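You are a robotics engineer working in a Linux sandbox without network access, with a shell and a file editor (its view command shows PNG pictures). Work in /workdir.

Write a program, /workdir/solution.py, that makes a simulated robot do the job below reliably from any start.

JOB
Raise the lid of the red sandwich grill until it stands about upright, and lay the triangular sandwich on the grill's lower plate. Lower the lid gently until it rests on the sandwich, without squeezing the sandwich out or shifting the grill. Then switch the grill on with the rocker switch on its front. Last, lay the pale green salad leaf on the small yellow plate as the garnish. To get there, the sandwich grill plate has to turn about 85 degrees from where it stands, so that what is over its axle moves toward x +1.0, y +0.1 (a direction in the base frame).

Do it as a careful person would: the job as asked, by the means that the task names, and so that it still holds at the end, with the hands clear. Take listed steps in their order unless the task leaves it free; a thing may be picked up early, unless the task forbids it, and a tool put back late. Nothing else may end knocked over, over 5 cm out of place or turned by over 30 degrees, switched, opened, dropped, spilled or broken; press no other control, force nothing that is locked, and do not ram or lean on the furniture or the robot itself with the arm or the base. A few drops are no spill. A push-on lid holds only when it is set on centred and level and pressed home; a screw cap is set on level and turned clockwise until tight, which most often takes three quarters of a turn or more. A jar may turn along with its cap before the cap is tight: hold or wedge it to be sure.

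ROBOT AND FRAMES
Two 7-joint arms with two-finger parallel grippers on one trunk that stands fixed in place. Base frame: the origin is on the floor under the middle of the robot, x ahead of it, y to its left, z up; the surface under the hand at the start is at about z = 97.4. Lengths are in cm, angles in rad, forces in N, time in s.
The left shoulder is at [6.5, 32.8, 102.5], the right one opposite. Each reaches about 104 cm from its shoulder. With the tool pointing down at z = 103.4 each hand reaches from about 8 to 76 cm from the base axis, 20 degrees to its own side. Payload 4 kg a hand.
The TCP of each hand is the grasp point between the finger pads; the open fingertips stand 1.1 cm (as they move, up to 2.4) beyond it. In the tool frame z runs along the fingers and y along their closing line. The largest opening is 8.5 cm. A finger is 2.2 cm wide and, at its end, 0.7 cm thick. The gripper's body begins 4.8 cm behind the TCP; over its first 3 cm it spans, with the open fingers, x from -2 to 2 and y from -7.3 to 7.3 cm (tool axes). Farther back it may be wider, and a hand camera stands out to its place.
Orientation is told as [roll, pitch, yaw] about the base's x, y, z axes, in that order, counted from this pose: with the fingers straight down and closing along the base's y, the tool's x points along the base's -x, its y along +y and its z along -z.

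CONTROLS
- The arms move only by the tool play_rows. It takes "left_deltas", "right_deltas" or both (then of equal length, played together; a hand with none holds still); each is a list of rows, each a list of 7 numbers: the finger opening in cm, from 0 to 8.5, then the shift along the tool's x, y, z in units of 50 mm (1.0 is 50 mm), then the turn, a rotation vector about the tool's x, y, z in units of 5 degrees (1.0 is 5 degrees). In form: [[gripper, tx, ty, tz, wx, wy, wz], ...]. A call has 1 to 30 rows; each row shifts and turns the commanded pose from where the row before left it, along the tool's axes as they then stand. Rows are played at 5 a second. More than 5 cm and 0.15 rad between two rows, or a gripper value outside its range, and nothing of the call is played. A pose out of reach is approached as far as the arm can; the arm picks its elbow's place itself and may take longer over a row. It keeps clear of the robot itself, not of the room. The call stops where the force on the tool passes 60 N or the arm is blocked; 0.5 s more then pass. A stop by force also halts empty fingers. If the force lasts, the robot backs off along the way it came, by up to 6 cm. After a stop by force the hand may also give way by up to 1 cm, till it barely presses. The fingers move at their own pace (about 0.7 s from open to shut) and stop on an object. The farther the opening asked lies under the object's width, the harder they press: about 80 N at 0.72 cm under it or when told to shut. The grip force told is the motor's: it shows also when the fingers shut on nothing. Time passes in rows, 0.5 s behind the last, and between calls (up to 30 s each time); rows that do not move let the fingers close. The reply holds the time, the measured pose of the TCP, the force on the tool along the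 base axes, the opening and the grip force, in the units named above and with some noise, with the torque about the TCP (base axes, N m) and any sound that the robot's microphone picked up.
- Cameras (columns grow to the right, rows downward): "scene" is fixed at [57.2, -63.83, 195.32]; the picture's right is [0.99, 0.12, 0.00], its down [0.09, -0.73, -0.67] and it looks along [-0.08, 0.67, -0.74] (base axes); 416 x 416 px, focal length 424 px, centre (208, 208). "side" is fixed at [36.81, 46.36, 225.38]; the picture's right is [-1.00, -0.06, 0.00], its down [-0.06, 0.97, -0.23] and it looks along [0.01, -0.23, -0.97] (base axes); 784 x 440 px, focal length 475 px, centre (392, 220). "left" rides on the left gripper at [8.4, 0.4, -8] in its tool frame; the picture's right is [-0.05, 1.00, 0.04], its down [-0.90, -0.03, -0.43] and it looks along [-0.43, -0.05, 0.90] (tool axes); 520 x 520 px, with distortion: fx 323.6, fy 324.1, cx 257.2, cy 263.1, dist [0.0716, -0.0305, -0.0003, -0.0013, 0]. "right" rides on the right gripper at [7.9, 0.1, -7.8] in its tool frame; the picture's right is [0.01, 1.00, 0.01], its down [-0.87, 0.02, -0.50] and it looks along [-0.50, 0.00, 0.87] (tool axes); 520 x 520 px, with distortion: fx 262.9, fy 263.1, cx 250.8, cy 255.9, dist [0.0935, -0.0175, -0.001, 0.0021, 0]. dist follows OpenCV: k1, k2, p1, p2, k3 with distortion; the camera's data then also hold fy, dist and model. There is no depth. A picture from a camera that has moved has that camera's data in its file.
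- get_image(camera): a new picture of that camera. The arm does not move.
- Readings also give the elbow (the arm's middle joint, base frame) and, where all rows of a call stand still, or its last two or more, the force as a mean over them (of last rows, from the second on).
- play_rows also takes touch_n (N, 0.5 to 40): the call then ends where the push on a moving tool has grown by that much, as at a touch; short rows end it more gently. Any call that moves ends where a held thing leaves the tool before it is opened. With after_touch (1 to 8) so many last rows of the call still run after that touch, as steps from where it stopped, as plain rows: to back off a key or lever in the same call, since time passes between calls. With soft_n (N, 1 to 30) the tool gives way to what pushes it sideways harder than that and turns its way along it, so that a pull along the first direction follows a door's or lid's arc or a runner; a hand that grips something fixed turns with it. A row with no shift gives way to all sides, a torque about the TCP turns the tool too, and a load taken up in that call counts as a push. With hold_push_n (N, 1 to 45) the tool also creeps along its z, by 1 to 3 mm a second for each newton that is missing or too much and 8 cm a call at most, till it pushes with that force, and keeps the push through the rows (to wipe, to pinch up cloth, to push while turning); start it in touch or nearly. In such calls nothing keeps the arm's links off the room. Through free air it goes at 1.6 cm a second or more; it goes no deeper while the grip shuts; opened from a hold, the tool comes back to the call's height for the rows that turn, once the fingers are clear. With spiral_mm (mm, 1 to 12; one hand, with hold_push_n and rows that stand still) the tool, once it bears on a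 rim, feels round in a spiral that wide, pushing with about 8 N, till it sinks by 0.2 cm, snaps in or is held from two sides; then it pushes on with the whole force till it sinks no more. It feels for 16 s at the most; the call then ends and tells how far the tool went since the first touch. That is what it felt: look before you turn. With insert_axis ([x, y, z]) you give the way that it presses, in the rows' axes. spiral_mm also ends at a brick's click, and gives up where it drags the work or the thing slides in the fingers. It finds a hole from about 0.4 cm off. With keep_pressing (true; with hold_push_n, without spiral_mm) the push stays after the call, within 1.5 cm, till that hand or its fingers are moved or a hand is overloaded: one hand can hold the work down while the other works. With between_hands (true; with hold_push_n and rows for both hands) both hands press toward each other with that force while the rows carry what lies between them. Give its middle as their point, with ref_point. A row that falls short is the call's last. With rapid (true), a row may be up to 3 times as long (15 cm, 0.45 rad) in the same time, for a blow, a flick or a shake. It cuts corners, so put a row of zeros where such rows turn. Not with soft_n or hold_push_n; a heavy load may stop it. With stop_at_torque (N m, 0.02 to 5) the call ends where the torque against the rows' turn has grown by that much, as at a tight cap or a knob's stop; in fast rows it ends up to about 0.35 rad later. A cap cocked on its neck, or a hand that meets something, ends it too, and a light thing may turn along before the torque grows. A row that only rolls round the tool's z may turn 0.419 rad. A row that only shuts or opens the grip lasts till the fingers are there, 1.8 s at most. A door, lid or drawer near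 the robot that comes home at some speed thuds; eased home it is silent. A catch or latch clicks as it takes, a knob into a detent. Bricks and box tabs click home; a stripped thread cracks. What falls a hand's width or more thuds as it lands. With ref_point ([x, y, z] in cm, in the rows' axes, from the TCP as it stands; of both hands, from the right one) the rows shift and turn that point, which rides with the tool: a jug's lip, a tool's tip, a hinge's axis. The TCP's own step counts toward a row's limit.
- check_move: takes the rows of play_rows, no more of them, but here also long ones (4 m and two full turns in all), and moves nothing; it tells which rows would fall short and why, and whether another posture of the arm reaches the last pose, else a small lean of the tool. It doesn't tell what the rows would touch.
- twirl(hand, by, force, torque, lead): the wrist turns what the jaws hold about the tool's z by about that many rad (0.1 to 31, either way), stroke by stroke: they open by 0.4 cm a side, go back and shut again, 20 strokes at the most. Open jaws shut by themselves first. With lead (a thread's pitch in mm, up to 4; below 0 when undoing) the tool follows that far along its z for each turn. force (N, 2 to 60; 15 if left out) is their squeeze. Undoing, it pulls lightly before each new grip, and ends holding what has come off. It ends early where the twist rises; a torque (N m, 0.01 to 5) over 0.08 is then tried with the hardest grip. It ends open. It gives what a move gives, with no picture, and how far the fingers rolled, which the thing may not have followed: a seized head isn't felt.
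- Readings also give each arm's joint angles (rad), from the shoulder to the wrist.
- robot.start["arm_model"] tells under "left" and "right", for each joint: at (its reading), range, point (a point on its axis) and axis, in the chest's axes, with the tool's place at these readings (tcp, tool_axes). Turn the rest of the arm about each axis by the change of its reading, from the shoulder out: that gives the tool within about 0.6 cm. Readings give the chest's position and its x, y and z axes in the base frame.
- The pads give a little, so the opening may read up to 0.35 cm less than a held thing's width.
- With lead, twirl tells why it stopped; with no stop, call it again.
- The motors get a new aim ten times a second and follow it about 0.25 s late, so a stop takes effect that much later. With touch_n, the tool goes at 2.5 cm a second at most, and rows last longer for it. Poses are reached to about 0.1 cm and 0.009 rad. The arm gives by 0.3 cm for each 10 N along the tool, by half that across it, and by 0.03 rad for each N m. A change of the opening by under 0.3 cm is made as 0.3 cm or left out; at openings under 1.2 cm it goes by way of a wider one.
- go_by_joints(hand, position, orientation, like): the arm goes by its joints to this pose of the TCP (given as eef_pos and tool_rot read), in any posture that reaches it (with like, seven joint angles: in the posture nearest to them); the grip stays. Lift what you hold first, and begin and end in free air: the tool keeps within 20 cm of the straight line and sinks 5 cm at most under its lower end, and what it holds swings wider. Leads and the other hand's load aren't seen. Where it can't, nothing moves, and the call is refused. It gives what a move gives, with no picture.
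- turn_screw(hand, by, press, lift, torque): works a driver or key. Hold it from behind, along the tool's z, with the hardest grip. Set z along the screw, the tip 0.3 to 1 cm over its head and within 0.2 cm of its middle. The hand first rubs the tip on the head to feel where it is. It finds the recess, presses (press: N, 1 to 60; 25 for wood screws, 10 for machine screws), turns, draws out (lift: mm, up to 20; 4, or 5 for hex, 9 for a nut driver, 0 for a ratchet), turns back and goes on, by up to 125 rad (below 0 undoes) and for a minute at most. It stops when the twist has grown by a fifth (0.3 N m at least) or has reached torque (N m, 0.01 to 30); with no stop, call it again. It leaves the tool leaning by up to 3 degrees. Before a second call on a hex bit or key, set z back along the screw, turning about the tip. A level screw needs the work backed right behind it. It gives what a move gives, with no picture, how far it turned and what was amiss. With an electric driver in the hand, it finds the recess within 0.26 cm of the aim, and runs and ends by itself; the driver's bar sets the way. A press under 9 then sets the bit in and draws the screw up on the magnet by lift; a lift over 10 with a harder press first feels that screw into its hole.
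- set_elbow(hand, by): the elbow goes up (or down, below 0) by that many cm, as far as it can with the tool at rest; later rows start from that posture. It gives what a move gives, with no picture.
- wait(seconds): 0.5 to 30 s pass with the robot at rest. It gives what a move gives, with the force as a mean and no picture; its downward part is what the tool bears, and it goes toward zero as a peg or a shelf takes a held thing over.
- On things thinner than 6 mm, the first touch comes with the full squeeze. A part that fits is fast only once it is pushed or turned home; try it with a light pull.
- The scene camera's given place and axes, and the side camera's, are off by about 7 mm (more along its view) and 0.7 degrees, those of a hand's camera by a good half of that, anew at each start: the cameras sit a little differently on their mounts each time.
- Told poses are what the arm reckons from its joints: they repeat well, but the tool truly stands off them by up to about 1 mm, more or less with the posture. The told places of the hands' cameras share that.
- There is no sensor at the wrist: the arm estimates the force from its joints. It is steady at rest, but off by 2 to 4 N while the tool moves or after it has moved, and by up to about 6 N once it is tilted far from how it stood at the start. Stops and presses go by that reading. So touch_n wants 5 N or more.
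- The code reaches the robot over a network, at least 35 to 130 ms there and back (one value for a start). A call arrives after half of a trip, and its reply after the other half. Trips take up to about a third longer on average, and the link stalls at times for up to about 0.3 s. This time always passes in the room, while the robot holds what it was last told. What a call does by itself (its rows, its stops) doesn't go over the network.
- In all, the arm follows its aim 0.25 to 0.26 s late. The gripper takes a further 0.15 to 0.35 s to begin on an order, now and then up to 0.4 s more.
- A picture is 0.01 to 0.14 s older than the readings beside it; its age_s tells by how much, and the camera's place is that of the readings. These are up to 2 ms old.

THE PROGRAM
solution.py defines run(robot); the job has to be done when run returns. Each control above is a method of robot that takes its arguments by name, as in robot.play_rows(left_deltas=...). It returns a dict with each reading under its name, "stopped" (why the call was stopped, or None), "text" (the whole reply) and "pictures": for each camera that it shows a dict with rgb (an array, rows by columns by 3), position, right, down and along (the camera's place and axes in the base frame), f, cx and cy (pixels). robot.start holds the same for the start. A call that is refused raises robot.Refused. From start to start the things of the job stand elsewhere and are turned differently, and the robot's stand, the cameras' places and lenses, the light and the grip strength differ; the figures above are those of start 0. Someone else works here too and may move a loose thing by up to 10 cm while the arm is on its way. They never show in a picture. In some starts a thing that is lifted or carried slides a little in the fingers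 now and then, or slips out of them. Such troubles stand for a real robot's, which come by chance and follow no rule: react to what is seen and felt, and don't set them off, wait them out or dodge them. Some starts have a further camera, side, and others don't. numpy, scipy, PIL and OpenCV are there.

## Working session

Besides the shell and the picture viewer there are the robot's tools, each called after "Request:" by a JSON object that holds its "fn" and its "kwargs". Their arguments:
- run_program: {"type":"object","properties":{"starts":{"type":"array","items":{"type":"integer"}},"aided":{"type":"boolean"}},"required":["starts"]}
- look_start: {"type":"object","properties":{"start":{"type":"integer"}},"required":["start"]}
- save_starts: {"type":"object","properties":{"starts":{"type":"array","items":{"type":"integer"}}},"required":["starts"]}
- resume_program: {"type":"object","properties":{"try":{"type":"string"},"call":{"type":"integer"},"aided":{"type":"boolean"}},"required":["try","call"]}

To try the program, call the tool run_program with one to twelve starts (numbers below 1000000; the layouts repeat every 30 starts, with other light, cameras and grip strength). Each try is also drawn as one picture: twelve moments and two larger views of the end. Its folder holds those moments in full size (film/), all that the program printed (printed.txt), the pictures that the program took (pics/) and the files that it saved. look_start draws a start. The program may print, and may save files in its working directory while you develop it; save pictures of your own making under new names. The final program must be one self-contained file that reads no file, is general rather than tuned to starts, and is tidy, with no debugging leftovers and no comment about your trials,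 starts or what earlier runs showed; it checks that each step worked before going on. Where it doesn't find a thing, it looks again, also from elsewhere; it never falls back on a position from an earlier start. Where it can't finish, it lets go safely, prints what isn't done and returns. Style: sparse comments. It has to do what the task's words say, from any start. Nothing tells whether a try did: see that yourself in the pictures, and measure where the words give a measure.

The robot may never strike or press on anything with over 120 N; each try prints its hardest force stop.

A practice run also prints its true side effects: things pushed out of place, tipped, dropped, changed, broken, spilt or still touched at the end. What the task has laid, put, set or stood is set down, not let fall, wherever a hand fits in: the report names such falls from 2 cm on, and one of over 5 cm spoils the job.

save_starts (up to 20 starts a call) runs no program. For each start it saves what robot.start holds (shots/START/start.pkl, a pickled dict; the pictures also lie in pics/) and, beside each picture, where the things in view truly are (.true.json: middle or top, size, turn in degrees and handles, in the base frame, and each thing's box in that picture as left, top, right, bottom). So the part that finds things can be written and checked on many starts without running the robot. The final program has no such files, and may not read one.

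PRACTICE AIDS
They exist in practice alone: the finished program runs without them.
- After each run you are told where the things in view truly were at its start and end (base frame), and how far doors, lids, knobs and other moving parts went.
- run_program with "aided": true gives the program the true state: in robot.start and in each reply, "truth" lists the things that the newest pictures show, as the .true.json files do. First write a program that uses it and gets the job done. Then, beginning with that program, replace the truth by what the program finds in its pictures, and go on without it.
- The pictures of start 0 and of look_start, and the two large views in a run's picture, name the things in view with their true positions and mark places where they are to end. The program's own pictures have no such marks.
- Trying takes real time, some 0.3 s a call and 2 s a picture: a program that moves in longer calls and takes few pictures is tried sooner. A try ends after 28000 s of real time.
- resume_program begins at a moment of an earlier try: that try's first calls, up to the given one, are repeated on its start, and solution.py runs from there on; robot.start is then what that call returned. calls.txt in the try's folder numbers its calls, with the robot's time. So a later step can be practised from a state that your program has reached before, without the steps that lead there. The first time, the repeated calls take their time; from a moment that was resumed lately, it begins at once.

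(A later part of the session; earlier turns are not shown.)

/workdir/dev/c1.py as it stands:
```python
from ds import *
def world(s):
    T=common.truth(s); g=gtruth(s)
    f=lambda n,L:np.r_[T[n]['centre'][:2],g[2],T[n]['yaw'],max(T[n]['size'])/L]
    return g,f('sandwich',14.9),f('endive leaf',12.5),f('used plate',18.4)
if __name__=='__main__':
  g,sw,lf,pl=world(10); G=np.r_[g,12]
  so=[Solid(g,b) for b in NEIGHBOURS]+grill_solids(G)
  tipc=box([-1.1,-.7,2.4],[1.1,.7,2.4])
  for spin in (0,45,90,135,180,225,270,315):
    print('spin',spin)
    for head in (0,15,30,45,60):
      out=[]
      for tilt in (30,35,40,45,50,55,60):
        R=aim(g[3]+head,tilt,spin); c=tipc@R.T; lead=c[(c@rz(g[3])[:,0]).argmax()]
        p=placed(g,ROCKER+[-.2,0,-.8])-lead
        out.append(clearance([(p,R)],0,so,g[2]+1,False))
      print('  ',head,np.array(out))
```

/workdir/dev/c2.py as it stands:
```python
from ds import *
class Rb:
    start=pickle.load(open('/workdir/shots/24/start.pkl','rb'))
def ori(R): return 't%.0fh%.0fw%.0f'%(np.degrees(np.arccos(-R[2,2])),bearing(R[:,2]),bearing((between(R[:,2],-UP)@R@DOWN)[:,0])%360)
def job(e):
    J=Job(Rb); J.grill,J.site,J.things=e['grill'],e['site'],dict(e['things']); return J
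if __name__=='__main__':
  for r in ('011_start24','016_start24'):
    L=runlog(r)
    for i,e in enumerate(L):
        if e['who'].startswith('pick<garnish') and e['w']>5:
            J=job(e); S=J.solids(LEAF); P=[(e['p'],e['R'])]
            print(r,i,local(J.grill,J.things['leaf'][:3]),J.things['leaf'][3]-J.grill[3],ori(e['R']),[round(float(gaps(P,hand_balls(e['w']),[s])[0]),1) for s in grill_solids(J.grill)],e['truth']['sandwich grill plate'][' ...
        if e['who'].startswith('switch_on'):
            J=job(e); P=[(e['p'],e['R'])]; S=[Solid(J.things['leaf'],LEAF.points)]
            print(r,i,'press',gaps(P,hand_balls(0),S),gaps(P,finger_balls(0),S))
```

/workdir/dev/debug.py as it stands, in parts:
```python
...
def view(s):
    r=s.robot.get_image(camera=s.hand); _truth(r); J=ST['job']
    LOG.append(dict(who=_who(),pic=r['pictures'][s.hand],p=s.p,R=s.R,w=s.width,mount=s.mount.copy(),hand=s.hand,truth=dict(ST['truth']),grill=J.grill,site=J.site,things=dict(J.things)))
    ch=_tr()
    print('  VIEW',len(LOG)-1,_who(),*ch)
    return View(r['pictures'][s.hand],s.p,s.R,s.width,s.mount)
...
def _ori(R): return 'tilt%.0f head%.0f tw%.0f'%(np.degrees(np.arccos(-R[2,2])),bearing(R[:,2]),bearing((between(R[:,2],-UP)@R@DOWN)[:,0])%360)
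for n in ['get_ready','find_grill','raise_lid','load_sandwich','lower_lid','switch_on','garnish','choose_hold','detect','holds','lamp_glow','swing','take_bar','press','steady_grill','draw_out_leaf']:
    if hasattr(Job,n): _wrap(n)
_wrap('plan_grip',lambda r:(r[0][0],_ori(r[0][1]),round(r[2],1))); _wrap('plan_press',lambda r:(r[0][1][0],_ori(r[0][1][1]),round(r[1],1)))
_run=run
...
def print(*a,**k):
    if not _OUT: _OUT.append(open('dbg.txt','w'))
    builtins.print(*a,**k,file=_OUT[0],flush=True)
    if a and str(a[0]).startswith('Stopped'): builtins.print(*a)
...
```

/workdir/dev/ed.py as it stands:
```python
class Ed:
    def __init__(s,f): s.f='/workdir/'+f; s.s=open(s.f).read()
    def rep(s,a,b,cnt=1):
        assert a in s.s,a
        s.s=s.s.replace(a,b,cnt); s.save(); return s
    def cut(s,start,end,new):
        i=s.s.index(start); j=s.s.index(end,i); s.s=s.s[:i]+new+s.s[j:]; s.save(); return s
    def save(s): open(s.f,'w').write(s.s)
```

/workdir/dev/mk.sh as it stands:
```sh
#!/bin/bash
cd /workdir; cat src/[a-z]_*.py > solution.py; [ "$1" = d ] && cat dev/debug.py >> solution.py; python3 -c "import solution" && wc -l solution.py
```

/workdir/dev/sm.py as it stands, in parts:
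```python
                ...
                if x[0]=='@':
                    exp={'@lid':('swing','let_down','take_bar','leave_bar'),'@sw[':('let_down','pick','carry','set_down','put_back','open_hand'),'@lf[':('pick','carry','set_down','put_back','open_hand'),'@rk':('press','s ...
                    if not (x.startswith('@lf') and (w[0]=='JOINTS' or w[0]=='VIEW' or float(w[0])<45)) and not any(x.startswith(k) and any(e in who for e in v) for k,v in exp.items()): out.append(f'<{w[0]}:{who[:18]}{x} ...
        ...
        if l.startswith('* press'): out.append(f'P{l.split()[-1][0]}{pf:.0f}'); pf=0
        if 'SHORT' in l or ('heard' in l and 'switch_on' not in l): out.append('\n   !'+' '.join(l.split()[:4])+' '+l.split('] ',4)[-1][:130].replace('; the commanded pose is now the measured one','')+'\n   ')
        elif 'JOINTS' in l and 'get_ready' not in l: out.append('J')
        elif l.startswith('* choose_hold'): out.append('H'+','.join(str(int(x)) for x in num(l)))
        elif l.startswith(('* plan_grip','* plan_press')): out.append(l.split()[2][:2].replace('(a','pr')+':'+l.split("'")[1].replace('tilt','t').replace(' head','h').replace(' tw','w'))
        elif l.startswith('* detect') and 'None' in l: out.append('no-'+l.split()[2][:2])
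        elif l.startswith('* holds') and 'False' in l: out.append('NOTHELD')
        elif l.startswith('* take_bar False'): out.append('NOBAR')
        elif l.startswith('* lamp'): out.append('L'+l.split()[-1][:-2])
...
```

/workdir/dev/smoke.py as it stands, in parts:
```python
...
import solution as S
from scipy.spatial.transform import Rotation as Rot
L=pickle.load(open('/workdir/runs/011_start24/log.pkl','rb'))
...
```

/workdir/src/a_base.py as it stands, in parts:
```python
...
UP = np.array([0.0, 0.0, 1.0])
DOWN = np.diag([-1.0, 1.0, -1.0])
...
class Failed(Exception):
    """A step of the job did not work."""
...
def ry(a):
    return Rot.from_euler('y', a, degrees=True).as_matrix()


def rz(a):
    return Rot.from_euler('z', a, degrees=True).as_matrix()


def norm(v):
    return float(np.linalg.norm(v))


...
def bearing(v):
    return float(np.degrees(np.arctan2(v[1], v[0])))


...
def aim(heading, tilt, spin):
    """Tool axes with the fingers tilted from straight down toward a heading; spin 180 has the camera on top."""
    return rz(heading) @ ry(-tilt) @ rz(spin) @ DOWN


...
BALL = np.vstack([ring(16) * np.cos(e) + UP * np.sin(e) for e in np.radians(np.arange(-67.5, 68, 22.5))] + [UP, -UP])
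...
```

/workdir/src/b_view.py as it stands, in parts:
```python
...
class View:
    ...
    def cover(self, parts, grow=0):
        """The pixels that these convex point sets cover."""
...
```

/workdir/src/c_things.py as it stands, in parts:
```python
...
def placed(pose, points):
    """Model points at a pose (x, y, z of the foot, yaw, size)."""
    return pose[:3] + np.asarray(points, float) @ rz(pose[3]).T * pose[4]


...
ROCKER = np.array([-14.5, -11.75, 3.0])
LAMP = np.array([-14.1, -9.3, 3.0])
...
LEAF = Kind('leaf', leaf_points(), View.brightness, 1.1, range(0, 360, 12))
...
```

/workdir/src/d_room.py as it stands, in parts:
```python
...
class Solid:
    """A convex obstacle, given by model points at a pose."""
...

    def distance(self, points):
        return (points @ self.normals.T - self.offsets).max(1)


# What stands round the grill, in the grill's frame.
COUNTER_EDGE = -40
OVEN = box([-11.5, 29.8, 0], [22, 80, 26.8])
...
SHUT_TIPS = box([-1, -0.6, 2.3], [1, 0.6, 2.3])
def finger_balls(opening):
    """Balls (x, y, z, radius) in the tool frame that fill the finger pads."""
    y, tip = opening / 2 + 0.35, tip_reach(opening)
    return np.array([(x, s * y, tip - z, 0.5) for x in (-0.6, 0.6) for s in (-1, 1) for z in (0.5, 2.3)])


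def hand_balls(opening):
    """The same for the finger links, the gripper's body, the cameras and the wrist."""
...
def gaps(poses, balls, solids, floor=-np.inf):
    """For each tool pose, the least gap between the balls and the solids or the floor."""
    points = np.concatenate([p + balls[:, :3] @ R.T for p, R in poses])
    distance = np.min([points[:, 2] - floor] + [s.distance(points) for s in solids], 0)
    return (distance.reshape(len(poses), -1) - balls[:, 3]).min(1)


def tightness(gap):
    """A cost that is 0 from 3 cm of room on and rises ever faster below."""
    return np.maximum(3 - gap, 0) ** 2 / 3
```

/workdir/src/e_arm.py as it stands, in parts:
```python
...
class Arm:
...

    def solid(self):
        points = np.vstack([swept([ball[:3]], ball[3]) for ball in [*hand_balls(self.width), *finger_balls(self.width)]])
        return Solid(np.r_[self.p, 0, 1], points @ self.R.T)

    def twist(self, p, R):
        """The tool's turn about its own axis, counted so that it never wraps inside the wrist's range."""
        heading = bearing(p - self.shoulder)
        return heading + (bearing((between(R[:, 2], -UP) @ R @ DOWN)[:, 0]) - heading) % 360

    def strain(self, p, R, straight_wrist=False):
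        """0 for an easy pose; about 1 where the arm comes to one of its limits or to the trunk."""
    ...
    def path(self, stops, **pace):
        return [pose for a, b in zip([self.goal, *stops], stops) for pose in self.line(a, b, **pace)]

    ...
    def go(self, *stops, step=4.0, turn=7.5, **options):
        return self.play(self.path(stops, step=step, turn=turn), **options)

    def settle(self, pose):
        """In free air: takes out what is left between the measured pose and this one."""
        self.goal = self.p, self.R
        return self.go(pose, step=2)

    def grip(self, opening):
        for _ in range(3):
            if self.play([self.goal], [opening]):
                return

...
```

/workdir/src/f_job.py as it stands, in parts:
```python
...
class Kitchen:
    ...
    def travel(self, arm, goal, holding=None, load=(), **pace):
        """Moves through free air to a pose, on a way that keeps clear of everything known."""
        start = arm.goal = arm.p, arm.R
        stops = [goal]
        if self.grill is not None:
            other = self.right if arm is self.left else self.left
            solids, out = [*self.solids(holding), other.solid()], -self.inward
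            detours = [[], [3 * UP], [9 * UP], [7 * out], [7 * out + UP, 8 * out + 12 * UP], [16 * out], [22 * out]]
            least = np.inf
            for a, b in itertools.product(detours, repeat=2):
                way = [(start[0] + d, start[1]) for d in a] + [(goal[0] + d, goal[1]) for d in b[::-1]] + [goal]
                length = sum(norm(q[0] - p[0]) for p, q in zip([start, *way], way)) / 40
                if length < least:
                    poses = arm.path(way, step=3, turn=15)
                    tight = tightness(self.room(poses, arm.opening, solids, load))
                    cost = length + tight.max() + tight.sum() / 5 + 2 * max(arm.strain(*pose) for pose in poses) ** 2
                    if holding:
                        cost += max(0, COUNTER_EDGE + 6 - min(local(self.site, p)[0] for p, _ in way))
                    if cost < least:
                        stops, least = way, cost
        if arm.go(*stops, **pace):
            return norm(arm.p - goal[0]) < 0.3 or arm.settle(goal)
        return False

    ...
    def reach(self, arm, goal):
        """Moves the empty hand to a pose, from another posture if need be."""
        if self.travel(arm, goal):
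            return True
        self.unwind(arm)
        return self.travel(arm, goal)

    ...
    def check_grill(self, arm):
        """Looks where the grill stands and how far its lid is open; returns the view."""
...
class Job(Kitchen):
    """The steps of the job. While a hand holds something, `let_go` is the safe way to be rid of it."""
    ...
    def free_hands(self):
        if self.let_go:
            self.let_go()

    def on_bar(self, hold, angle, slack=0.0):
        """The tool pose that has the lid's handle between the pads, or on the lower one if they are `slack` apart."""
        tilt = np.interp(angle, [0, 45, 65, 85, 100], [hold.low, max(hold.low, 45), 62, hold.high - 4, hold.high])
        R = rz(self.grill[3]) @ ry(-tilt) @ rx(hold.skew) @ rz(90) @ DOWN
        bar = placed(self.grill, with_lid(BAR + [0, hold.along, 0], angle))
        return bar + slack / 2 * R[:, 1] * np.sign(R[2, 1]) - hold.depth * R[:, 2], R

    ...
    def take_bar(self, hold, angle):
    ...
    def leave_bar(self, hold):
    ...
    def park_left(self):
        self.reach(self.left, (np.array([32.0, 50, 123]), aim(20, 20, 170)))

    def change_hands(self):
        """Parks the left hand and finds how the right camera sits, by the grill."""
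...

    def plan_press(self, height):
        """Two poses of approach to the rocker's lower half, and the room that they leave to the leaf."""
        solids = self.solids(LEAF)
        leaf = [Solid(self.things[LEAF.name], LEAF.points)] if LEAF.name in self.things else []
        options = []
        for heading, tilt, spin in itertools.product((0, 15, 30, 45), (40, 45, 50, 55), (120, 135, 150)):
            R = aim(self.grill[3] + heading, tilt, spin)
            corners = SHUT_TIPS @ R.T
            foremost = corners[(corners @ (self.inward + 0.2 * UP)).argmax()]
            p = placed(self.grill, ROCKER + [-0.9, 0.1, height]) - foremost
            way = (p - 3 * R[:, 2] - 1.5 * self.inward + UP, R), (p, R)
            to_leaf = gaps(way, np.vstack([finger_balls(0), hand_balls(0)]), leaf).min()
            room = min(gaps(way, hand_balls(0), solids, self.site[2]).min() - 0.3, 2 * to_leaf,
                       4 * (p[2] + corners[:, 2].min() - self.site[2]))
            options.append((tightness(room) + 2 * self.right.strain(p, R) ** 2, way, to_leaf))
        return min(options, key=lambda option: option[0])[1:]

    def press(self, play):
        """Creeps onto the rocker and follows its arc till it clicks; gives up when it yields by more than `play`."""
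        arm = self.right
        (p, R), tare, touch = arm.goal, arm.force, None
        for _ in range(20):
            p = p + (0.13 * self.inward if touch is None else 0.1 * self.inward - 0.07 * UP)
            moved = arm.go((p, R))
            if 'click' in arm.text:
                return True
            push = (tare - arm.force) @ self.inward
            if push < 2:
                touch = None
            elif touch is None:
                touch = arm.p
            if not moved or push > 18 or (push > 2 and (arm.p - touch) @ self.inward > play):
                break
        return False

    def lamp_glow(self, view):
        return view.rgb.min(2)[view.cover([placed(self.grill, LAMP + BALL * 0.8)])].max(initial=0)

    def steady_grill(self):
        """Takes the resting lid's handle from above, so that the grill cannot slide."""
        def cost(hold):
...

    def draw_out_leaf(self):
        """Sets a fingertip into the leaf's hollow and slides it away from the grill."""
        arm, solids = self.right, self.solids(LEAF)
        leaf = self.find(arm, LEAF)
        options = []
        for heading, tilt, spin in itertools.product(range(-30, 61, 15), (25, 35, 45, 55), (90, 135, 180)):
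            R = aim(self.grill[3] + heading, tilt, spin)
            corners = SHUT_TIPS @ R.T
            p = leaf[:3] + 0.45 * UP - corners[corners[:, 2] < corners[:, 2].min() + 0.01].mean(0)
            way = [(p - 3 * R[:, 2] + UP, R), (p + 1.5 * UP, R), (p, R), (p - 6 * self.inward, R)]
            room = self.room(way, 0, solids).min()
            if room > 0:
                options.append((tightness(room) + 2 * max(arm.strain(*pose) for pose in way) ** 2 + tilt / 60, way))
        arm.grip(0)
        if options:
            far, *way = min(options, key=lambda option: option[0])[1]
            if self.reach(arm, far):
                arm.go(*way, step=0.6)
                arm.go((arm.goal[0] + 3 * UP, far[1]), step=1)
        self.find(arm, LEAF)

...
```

```bash
cd /workdir; python3 - <<'E'
import sys; sys.path.insert(0,'dev')
from ed import Ed
e=Ed('src/f_job.py')
e.cut("    def plan_press(self","    def draw_out_leaf(",'''    def plan_press(self, height):
        """Poses that bring one fingertip corner to the rocker: farther off, on the counter and just before it.

        Also tells the room that they leave to the leaf.
        """
        solids = self.solids(LEAF)
        leaf = [Solid(self.things[LEAF.name], LEAF.points)] if LEAF.name in self.things else []
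        options = []
        for heading, tilt, spin in itertools.product(range(0, 51, 10), (40, 45, 50, 55), range(70, 181, 10)):
            R = aim(self.grill[3] + heading, tilt, spin)
            if np.abs(self.inward @ R).min() < 0.27:
                continue
            corners = SHUT_TIPS @ R.T
            p = placed(self.grill, ROCKER + [-0.95, 0, height]) - corners[(corners @ self.inward).argmax()]
            lowest = p[2] + corners[:, 2].min() - self.site[2]
            way = (p - 3 * R[:, 2] - 1.5 * self.inward + UP, R), (p - lowest * UP, R), (p, R)
            to_leaf = gaps(way, np.vstack([finger_balls(0), hand_balls(0)]), leaf).min()
            room = min(gaps(way, hand_balls(0), solids).min() - 0.9, 4 * lowest,
                       gaps(way, hand_balls(0), [], self.site[2]).min() + 0.5)
            cost = tightness(room) + tightness(max(3 * to_leaf, 0.6)) / 2 + 2 * self.right.strain(p, R) ** 2
            options.append((cost, way, to_leaf))
        return min(options, key=lambda option: option[0])[1:]

    def feel_counter(self, pose):
        """Corrects the counter's height by a touch; in this pose the fingertips should just be on it."""
        arm, (p, R) = self.right, pose
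        if arm.go((p + 0.7 * UP, R), step=1.2):
            arm.go((p - 0.7 * UP, R), step=0.07, touch_n=5)
            rise = np.eye(6)[2] * (arm.p[2] - p[2])
            if arm.stopped and norm(rise) < 0.5:
                self.grill, self.site = self.grill + rise, self.site + rise

    def press(self, steadied):
        """Creeps onto the rocker till it clicks; gives up where the grill would slide."""
        arm = self.right
        (start, R), tare, touch = arm.goal, arm.force, None
        most, play = (36, 1.0) if steadied else (10, 0.3)
        p, push = start, 0
        for _ in range(26):
            astray = np.cross(np.cross(self.inward, arm.p - start), self.inward)
            p = p + (0.12 if push < 8 else 0.2) * self.inward - 0.4 * astray - 0.02 * (2 < push < 8) * UP
            moved = arm.go((p, R))
            if 'click' in arm.text:
                return True
            push = (tare - arm.force) @ self.inward
            if push < 2:
                touch = None
            elif touch is None:
                touch = arm.p
            if not moved or push > most or (push > 2 and (arm.p - touch) @ self.inward > play):
                break
        return False

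    def lamp_glow(self, view):
        return view.rgb.min(2)[view.cover([placed(self.grill, LAMP + BALL * 0.8)])].max(initial=0)

    def steady_grill(self):
        """Takes the resting lid's handle from above, over the switch, so that the grill cannot slide."""
        solids = [*self.solids(), self.right.solid()]

        def cost(hold):
            pose = self.on_bar(hold, self.grill[5])
            room = gaps([pose], hand_balls(4.8), solids)[0]
            return 4 * self.left.strain(*pose) ** 2 + tightness(room) + hold.low / 30 + hold.along / 2

        options = itertools.product((-7, -5, -3), (-10, -20, -30, -40), (-16, 0, 16, 32))
        hold = min(itertools.starmap(Hold, options), key=cost)
        if self.take_bar(hold, self.grill[5]):
            self.let_go = lambda: self.leave_bar(hold)
        return self.let_go is not None

    def switch_on(self):
        arm = self.right
        self.change_hands()
        for attempt, height in enumerate((-0.78, -0.75, -0.6, -0.9)):
            if self.plan_press(height)[1] < 0.2:
                self.draw_out_leaf()
            far, grounded, (p, R) = self.plan_press(height)[0]
            arm.grip(0)
            if self.reach(arm, far):
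                seen_level = self.site[2]
                self.feel_counter(grounded)
                before = p + (self.site[2] - seen_level) * UP, R
                ready = arm.settle(before)
                steadied = attempt > 0 and self.steady_grill()
                dark = self.lamp_glow(arm.view())
                clicked = ready and self.press(steadied)
                arm.go(before, step=0.7)
                glow = self.lamp_glow(arm.view())
                if attempt > 0:
                    self.free_hands()
                    self.park_left()
                arm.go(far, step=1.5)
                if glow > dark + 70 or (clicked and glow > 140):
                    return
            self.check_grill(arm)
        raise Failed("the grill's lamp did not come on")

''')
Ed('dev/debug.py').rep("lambda r:(r[0][1][0],_ori(r[0][1][1])","lambda r:(r[0][2][0],_ori(r[0][1][1])").rep("'steady_grill',","'steady_grill',")
E
cat > dev/c3.py <<'E'
from c1 import *
from c2 import Rb,ori
for s in range(30):
    g,sw,lf,pl=world(s)
    J=Job(Rb); J.grill=np.r_[g,12]; J.site=J.grill; J.things={'leaf':lf,'plate':pl}
    t=time.time(); way,tl=J.plan_press(-.78); t=time.time()-t; p,R=way[2]; J.right.p,J.right.R,J.right.width=p,R,0
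    H=[]; J.take_bar=lambda h,a:H.append(h); J.steady_grill(); h=H[0]; P=J.on_bar(h,12)
    hd=bearing(R[:,2]); tilt=np.degrees(np.arccos(-R[2,2])); spin=bearing((ry(tilt)@rz(-hd)@R@DOWN)[:,0])
    print(s,'k%.2f h%.0f t%.0f s%.0f'%(g[4],hd-g[3],tilt,spin),'hb%.1f fl%.1f low%.1f lf%.1f st%.1f'%(gaps(way,hand_balls(0),J.solids(LEAF)).min(),gaps(way,hand_balls(0),[],g[2]).min(),p[2]-way[1][0][2],tl,J.right.strain(p,R)),h[:3],'gap%.1f hand%.1f st%.1f'%(gaps([P],hand_balls(4.8),J.solids())[0],gaps([P],np.vstack([hand_balls(4.8),finger_balls(4.8)]),[J.right.solid()])[0],J.left.strain(*P)))
print(t)
E
cd dev; python3 c3.py
```

```text
0 k1.00 h10 t45 s140 hb2.6 fl1.5 low0.6 lf2.0 st0.3 (-7, -10, -16) gap0.8 hand0.1 st0.0
1 k0.98 h10 t40 s140 hb1.7 fl1.8 low0.7 lf2.3 st0.5 (-7, -20, -16) gap0.6 hand-0.6 st0.0
2 k0.88 h-0 t55 s120 hb1.7 fl0.5 low0.3 lf3.7 st0.8 (-7, -30, 0) gap1.0 hand-0.2 st0.0
3 k0.88 h50 t55 s140 hb2.0 fl0.9 low0.7 lf0.9 st0.5 (-7, -10, 16) gap2.0 hand2.8 st0.0
4 k0.99 h50 t55 s140 hb2.0 fl0.9 low0.9 lf2.4 st0.5 (-7, -10, 0) gap1.7 hand4.2 st0.0
5 k0.88 h50 t50 s100 hb1.6 fl0.5 low0.8 lf1.1 st0.7 (-7, -10, 16) gap2.0 hand2.8 st0.0
6 k0.88 h20 t55 s120 hb2.3 fl0.5 low0.3 lf1.6 st0.6 (-7, -10, 16) gap2.0 hand1.1 st0.0
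7 k0.88 h20 t55 s120 hb2.3 fl0.5 low0.3 lf6.3 st0.5 (-7, -10, 16) gap2.0 hand1.1 st0.0
8 k0.90 h50 t55 s140 hb2.0 fl0.9 low0.7 lf-0.3 st0.2 (-7, -10, 16) gap2.0 hand3.0 st0.0
9 k0.90 h50 t50 s100 hb1.9 fl0.5 low0.8 lf6.6 st0.6 (-7, -10, 16) gap2.0 hand3.1 st0.0
10 k0.87 h10 t55 s120 hb2.0 fl0.5 low0.3 lf0.8 st0.5 (-7, -10, 0) gap1.2 hand0.3 st0.0
11 k0.99 h10 t45 s140 hb2.6 fl1.5 low0.6 lf4.4 st0.6 (-7, -10, -16) gap0.7 hand-0.0 st0.0
12 k0.91 h50 t55 s140 hb2.0 fl0.9 low0.8 lf9.7 st0.3 (-7, -10, 16) gap2.0 hand3.1 st0.0
13 k0.97 h50 t50 s100 hb2.0 fl0.5 low1.0 lf3.8 st0.4 (-7, -10, 0) gap1.6 hand3.9 st0.0
14 k0.97 h50 t50 s70 hb2.0 fl0.7 low1.3 lf15.5 st0.6 (-7, -10, 0) gap1.6 hand3.5 st0.0
15 k0.98 h10 t45 s140 hb2.6 fl1.5 low0.5 lf6.5 st0.6 (-7, -10, -16) gap0.7 hand-0.1 st0.0
16 k0.99 h10 t45 s140 hb2.6 fl1.5 low0.6 lf2.0 st0.7 (-7, -10, -16) gap0.8 hand0.1 st0.0
17 k0.90 h10 t55 s110 hb1.9 fl0.3 low0.5 lf1.3 st0.4 (-7, -10, 0) gap1.3 hand0.4 st0.0
18 k0.97 h50 t50 s70 hb2.0 fl0.7 low1.3 lf9.7 st0.6 (-7, -10, 0) gap1.6 hand3.5 st0.0
19 k0.99 h50 t55 s140 hb2.1 fl0.9 low0.9 lf0.5 st0.5 (-7, -10, 0) gap1.7 hand4.2 st0.0
20 k0.98 h50 t55 s140 hb2.0 fl0.9 low0.9 lf3.9 st0.4 (-7, -10, 0) gap1.6 hand4.0 st0.0
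21 k0.99 h50 t50 s70 hb2.0 fl0.7 low1.3 lf2.3 st0.3 (-7, -10, 0) gap1.7 hand3.8 st0.0
22 k0.91 h20 t55 s110 hb1.6 fl0.3 low0.5 lf2.8 st0.5 (-7, -10, 16) gap2.0 hand1.2 st0.0
23 k0.98 h10 t45 s140 hb2.6 fl1.5 low0.6 lf2.1 st0.3 (-7, -10, -16) gap0.7 hand-0.0 st0.0
24 k0.96 h10 t40 s140 hb1.6 fl1.8 low0.7 lf0.1 st0.6 (-7, -20, -16) gap0.6 hand-0.9 st0.0
25 k1.00 h10 t45 s140 hb2.6 fl1.5 low0.6 lf12.2 st0.3 (-7, -10, -16) gap0.8 hand0.1 st0.0
26 k0.99 h50 t50 s70 hb2.0 fl0.7 low1.3 lf6.5 st0.4 (-7, -10, 0) gap1.7 hand3.7 st0.0
27 k0.91 h50 t50 s100 hb1.9 fl0.5 low0.8 lf2.8 st0.5 (-7, -10, 16) gap2.0 hand3.1 st0.0
28 k0.88 h-0 t55 s120 hb1.9 fl0.5 low0.3 lf1.4 st0.6 (-7, -30, 0) gap1.0 hand-0.2 st0.0
29 k1.01 h10 t45 s140 hb2.6 fl1.5 low0.6 lf3.0 st0.3 (-7, -30, 0) gap1.6 hand-0.1 st0.0
0.08946657180786133
```

```bash
cd /workdir; python3 - <<'E'
import sys; sys.path.insert(0,'dev')
from ed import Ed
Ed('src/e_arm.py').cut("    def solid(self):","    def twist(",'''    def distance(self, points):
        """As for a Solid: the hand is an obstacle to the other one."""
        balls = np.vstack([hand_balls(self.width), finger_balls(self.width)])
        return (cdist(points, self.p + balls[:, :3] @ self.R.T) - balls[:, 3]).min(1) - 1

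''')
Ed('src/a_base.py').rep("from scipy.spatial.transform","from scipy.spatial.distance import cdist\nfrom scipy.spatial.transform")
Ed('src/f_job.py').rep("other.solid()","other").rep("self.right.solid()","self.right")
Ed('dev/c3.py').rep("J.right.solid()","J.right")
E
cd dev; python3 c3.py | cut -d'(' -f2 | sort | uniq -c | sort -k6 | head -30 | paste - - ; cd ..; dev/mk.sh d; python3 dev/smoke.py
```

```text
      1 0.0908970832824707	      1 -7, -20, 0) gap1.6 hand-0.0 st0.0
      2 -7, -20, 0) gap1.6 hand-0.1 st0.0	      1 -7, -20, 0) gap1.5 hand-0.2 st0.0
      2 -7, -20, 0) gap1.6 hand-0.2 st0.0	      1 -7, -10, 0) gap1.3 hand-0.4 st0.0
      1 -7, -20, 0) gap1.1 hand-0.5 st0.0	      2 -7, -10, -16) gap0.3 hand-0.5 st0.0
      1 -7, -30, 0) gap1.4 hand-1.2 st0.0	      1 -7, -30, 0) gap1.3 hand-1.3 st0.0
      1 -7, -20, 0) gap1.7 hand0.1 st0.0	      2 -7, -10, 0) gap1.2 hand0.3 st0.0
      1 -7, -10, 0) gap1.3 hand0.4 st0.0	      1 -7, -10, 16) gap2.0 hand1.8 st0.0
      1 -7, -10, 16) gap2.0 hand1.9 st0.0	      1 -7, -10, 16) gap2.0 hand2.0 st0.0
      2 -7, -10, 16) gap2.0 hand2.1 st0.0	      1 -7, -10, 16) gap2.0 hand2.2 st0.0
      1 -7, -10, 0) gap1.6 hand2.9 st0.0	      2 -7, -10, 0) gap1.6 hand3.2 st0.0
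      1 -7, -10, 0) gap1.6 hand3.3 st0.0	      2 -7, -10, 0) gap1.7 hand3.3 st0.0
      2 -7, -10, 0) gap1.7 hand3.4 st0.0	
1345 solution.py
Stopped: the leaf did not get onto the plate. Not done: laying the leaf on the plate.
calls 173
```

Request:
{"fn": "run_program", "kwargs": {"starts": [6], "aided": true}}

```text
start 6: the program ran to its end; ended at 350 s after 219 calls; force stops 0; side effects: none; picture: runs/022_start6/film.png
truly, at the start (base frame, cm): sandwich grill plate middle [62.0, 13.6, 94.4], turned to -0.0 degrees (shut 0.0, open 100.0); sandwich middle [36.9, 12.4, 87.8], turned 152.0 degrees; sandwich grill switch middle [51.5, 3.0, 88.3], turned to -7.0 degrees (shut -7.0, open 7.0); endive leaf middle [33.9, 1.7, 86.3], turned 121.0 degrees; used plate middle [39.6, -17.6, 86.6], turned -32.0 degrees; toaster oven temperature dial middle [51.9, 43.3, 103.8], turned to 0.0 degrees (shut 0.0, open 270.0); rice cup middle [39.6, -39.6, 89.7], turned -51.0 degrees; toaster oven timer dial middle [51.9, 43.3, 94.5], turned to 0.0 degrees (shut 0.0, open 270.0); rice cooker heat dial middle [52.4, -22.3, 90.6], turned to 210.0 degrees (shut 210.0, open 0.0); popping corn cup middle [49.2, -49.4, 89.7], turned -139.0 degrees; rice cooker lid middle [64.7, -22.1, 105.9], turned -89.0 degrees; rice cooker middle [64.7, -22.1, 94.6], turned -89.0 degrees; toaster oven door middle [52.8, 64.0, 99.2], turned to -0.0 degrees (shut 0.0, open 88.0); sandwich grill middle [64.2, 13.6, 88.8], turned -89.0 degrees; can cupboard drawer middle [47.9, 28.8, 72.1], slid to 0.0 (shut 0.0, open 38.3); popcorn bowl middle [54.8, -64.3, 89.7], turned -120.0 degrees
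truly, at the end (base frame, cm): sandwich grill plate middle [63.0, 14.2, 97.0], turned to 11.5 degrees (shut 0.0, open 100.0); sandwich middle [62.0, 12.8, 92.9]; sandwich grill switch middle [52.0, 3.4, 88.3], turned to 7.0 degrees (shut -7.0, open 7.0); endive leaf middle [39.5, -17.3, 87.0], turned 22.0 degrees; used plate middle [39.6, -17.6, 86.6], turned -32.0 degrees; toaster oven temperature dial middle [51.9, 43.3, 103.8], turned to 0.0 degrees (shut 0.0, open 270.0); rice cooker lid middle [64.7, -22.1, 105.9], turned -89.0 degrees; toaster oven timer dial middle [51.9, 43.3, 94.5], turned to 0.0 degrees (shut 0.0, open 270.0); rice cup middle [39.6, -39.6, 89.7], turned -51.0 degrees; rice cooker heat dial middle [52.4, -22.3, 90.6], turned to 210.0 degrees (shut 210.0, open 0.0); popping corn cup middle [49.2, -49.4, 89.7], turned -139.0 degrees; rice cooker middle [64.7, -22.1, 94.6], turned -89.0 degrees; toaster oven door middle [52.8, 64.0, 99.2], turned to -0.0 degrees (shut 0.0, open 88.0); grocery carton middle [67.0, -3.6, 142.2], turned -86.0 degrees; sandwich grill middle [64.5, 14.2, 88.8], turned -88.0 degrees
truly, parts that move: sandwich grill plate turns from 0 (shut) to 100 (open) degrees: -0 at the start, -0 to 100 on the way, 11.5 at the end; sandwich grill switch turns from -7 (shut) to 7 (open) degrees: -7 at the start, -7 to 7 on the way, 7 at the end; toaster oven temperature dial turns from 0 (shut) to 270 (open) degrees: 0 at the start, 0 to 0 on the way, 0 at the end; toaster oven timer dial turns from 0 (shut) to 270 (open) degrees: 0 at the start, 0 to 0 on the way, 0 at the end; rice cooker heat dial turns from 210 (shut) to 0 (open) degrees: 210 at the start, 210 to 210 on the way, 210 at the end; toaster oven door turns from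 0 (shut) to 88 (open) degrees: -0 at the start, -0 to -0 on the way, -0 at the end; can cupboard drawer slides from 0 (shut) to 383 (open) mm: 0 at the start, 0 to 0 on the way, 0 at the end; pan cupboard drawer slides from 0 (shut) to 383 (open) mm: 0 at the start, 0 to 0 on the way, 0 at the end
```

```bash
cd /workdir; cat > dev/pr.py <<'E'
import sys,glob,re,numpy as np
for d in sorted(sum((glob.glob(f'/workdir/runs/{a}*') for a in sys.argv[1:]),[])):
    num=lambda t:np.array(re.findall(r'-?\d+\.?\d*(?:e-?\d+)?',t),float)
    prev=None; P=[]
    for l in open(d+'/dbg.txt'):
        m=re.search(r' r (\S+) +(?:SHORT )?\[(.*?)\] e .* F \[(.*?)\]',l)
        if m:
            p,f=num(m[2]),num(m[3])
            if m[1].startswith('press'): P.append((num(l.split('rock')[-1]),prev[1]-f,' '.join(re.findall(r'@(?:rk|gr)\S*',l))))
            else: prev=(p,f)
        if l.startswith('* press'):
            i=next((i for i,e in enumerate(P) if e[1][0]>2),len(P)-1)
            print(d.split('/')[-1],l.split()[-1],len(P),'; '.join('%.2f,%.2f,%.2f:%.0f,%.0f%s'%(*q,f[0],f[2],g) for q,f,g in P[max(i-1,0):])); P=[]
E
python3 dev/sm.py 022; python3 dev/pr.py 022; grep 'feel_counter' runs/022_start6/dbg.txt | cut -c1-110
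```

```text
022_start6 g[-0.17 -0.04  0.12] yaw-0.1 k0.2 m0.99 H0,0,28,90,0 top100 bar0.4[-1.1,0.6] sa:t30h152w152 w5.95/3.2 J H0,0,28,90,0 top66 bar0.6[-0.5,0.6] pr:t55h21w141 pr:t55h21w141 
   !186 r feel_counter<switch_on<_ru SHORT stopped in row 16 (right hand): the force on the tool changed by as much as was asked; the commanded pose now lies on the row's li
    L35 PF12 L21 pr:t55h21w141 pr:t55h21w141 
   !211 r feel_counter<switch_on<_ru SHORT stopped in row 15 (right hand): the force on the tool changed by as much as was asked; the commanded pose now lies on the row's li
    <221:grip<take_bar<stea@rk-7.0> L21 <232:press<switch_on<_r@gr[64.4,13.6,88.8](-88.0,0)> <235:press<switch_on<_r@gr[64.6,13.7,88.8](-88.0,0)> <237:press<switch_on<_r@lid11.2> <237:press<switch_on<_r@gr[64.8,14.0,88.9](-87.0,0)> PF18 <238:switch_on<_run_cod@sw[62.1,12.8,92.9](None,None)> <238:switch_on<_run_cod@gr[64.4,13.9,88.8](-88.0,0)> L21 pr:t55h21w141 pr:t55h21w141 
   !261 r feel_counter<switch_on<_ru SHORT stopped in row 17 (right hand): the force on the tool changed by as much as was asked; the commanded pose now lies on the row's li
    L25 <284:press<switch_on<_r@gr[64.5,14.1,88.8](-88.0,0)> <285:press<switch_on<_r@gr[64.7,14.2,88.8](-87.0,0)> <286:press<switch_on<_r@sandwichgrillcord[83.3,4.5,89.5](None,None)> <287:press<switch_on<_r@gr[64.8,14.4,88.8](-87.0,0)> PT22 <288:switch_on<_run_cod@gr[64.5,14.2,88.8](-88.0,0)> L220 J le:t10h-67w293 
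    F ['22@286:press<swit', '20@237:press<swit', '20@236:press<swit'] qmax [2.2 0.9 2.6 2.3 2.4 1.6 1.9] q6min -0.6
022_start6 False 11 -0.49,0.03,-0.72:2,1; -0.46,0.02,-0.72:3,0; -0.44,0.04,-0.73:6,-0; -0.44,0.04,-0.74:7,-1; -0.45,0.03,-0.75:8,-1; -0.44,0.05,-0.79:10,1@rk-6.5
022_start6 False 20 -0.42,0.06,-0.68:1,-0; -0.39,0.05,-0.70:2,-0; -0.37,0.06,-0.73:5,-1; -0.38,0.07,-0.78:7,-2; -0.38,0.07,-0.79:7,-2; -0.36,0.07,-0.81:10,-2; -0.15,0.09,-0.99:8,2; -0.09,0.06,-1.04:10,4@gr[64.4,13.6,88.8](-88.0,0); -0.08,0.03,-1.02:11,6; -0.09,0.01,-1.02:14,6@rk-6.5; -0.10,0.02,-1.03:16,5; -0.07,0.01,-1.01:16,6@gr[64.6,13.7,88.8](-88.0,0); -0.07,0.01,-1.04:17,8; -0.10,0.05,-1.07:16,9@gr[64.8,14.0,88.9](-87.0,0)
022_start6 True 20 -0.44,-0.16,-0.52:1,-1; -0.41,-0.14,-0.63:3,-2; -0.41,-0.15,-0.64:4,-2; -0.40,-0.14,-0.64:6,-2; -0.39,-0.14,-0.64:8,-2; -0.38,-0.17,-0.61:10,-3@rk-6.5; -0.39,-0.16,-0.59:13,-3; -0.41,-0.17,-0.59:14,-3; -0.36,-0.17,-0.59:14,-2@gr[64.5,14.1,88.8](-88.0,0); -0.32,-0.14,-0.57:17,-4; -0.40,-0.23,-0.56:18,-3@gr[64.7,14.2,88.8](-87.0,0); -0.37,-0.20,-0.58:20,-4@rk-6.0; -0.17,-0.23,-0.71:16,-1@rk7.0 @gr[64.8,14.4,88.8](-87.0,0)
 182 r feel_counter<switch_on<_ru  [47.96  2.59 88.55] e [-0.08 -0.03 -0.12] w0.0/62.7 F [-1.8  1.  -0.9] q [-
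 186 r feel_counter<switch_on<_ru SHORT [47.97  2.64 87.79] e [0. 0. 0.] w0.0/62.0 F [-3.2  1.8  0.2] q [-1.8 
 208 r feel_counter<switch_on<_ru  [48.03  2.59 88.4 ] e [-0.01 -0.03 -0.09] w0.0/62.5 F [-2.2  0.7 -1.6] q [-
 211 r feel_counter<switch_on<_ru SHORT [47.99  2.63 87.79] e [0. 0. 0.] w0.0/62.3 F [-1.8  2.8  0. ] q [-1.8 
 257 r feel_counter<switch_on<_ru  [48.07  2.56 88.43] e [ 0.03 -0.06 -0.06] w0.0/62.0 F [-1.3  1.4 -1.4] q [-
 261 r feel_counter<switch_on<_ru SHORT [48.11  2.57 87.79] e [0. 0. 0.] w0.0/61.9 F [-2.5  2.  -0.1] q [-1.8 
```

```bash
cd /workdir; python3 - <<'E'
import sys; sys.path.insert(0,'dev')
from ed import Ed
e=Ed('src/f_job.py')
e.cut("    def press(self","    def lamp_glow(",'''    def press(self, steadied):
        """Creeps onto the rocker till it clicks; gives up where the fingertip or the grill slides."""
        arm = self.right
        (start, R), tare = arm.goal, arm.force
        most, play = (36, 1.0) if steadied else (11, 0.3)
        p, push, touch = start, 0, None
        for _ in range(26):
            p = p + (0.12 if push < 8 else 0.2) * self.inward
            moved = arm.go((p, R))
            if 'click' in arm.text:
                return True
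            push, depth = (tare - arm.force) @ self.inward, (arm.p - start) @ self.inward
            astray = arm.p - start - depth * self.inward
            if push < 2:
                touch = None
            elif touch is None:
                touch = depth
            if not moved or push > most or (push > 2 and (depth > touch + play or norm(astray) > 0.33)):
                break
            p = p - 0.4 * astray
        return False

''')
e.rep("(-0.78, -0.75, -0.6, -0.9)","(-0.76, -0.66, -0.52, -0.8)")
Ed('dev/sm.py').rep("if 'SHORT' in l or","if ('SHORT' in l and 'feel_counter' not in l) or").rep("('* plan_grip','* plan_press')): out.append(","('* plan_grip','* plan_press')) and not out[-1].startswith('pr:'): out.append(").rep("'@lf[':('pick',","'@lf[':('draw_out','pick',").rep("        elif l.startswith('* take_bar False')","        elif l.startswith('* draw_out'): out.append('DRAW')\n        elif l.startswith('* steady'): out.append('BRACE')\n        elif l.startswith('* take_bar False')")
E
dev/mk.sh d; cat >> solution.py <<'E'
_pp=Job.press
Job.press=lambda s,st:st and _pp(s,st)
E
python3 dev/smoke.py
```

```text
1346 solution.py
Stopped: the leaf did not get onto the plate. Not done: laying the leaf on the plate.
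calls 197
```

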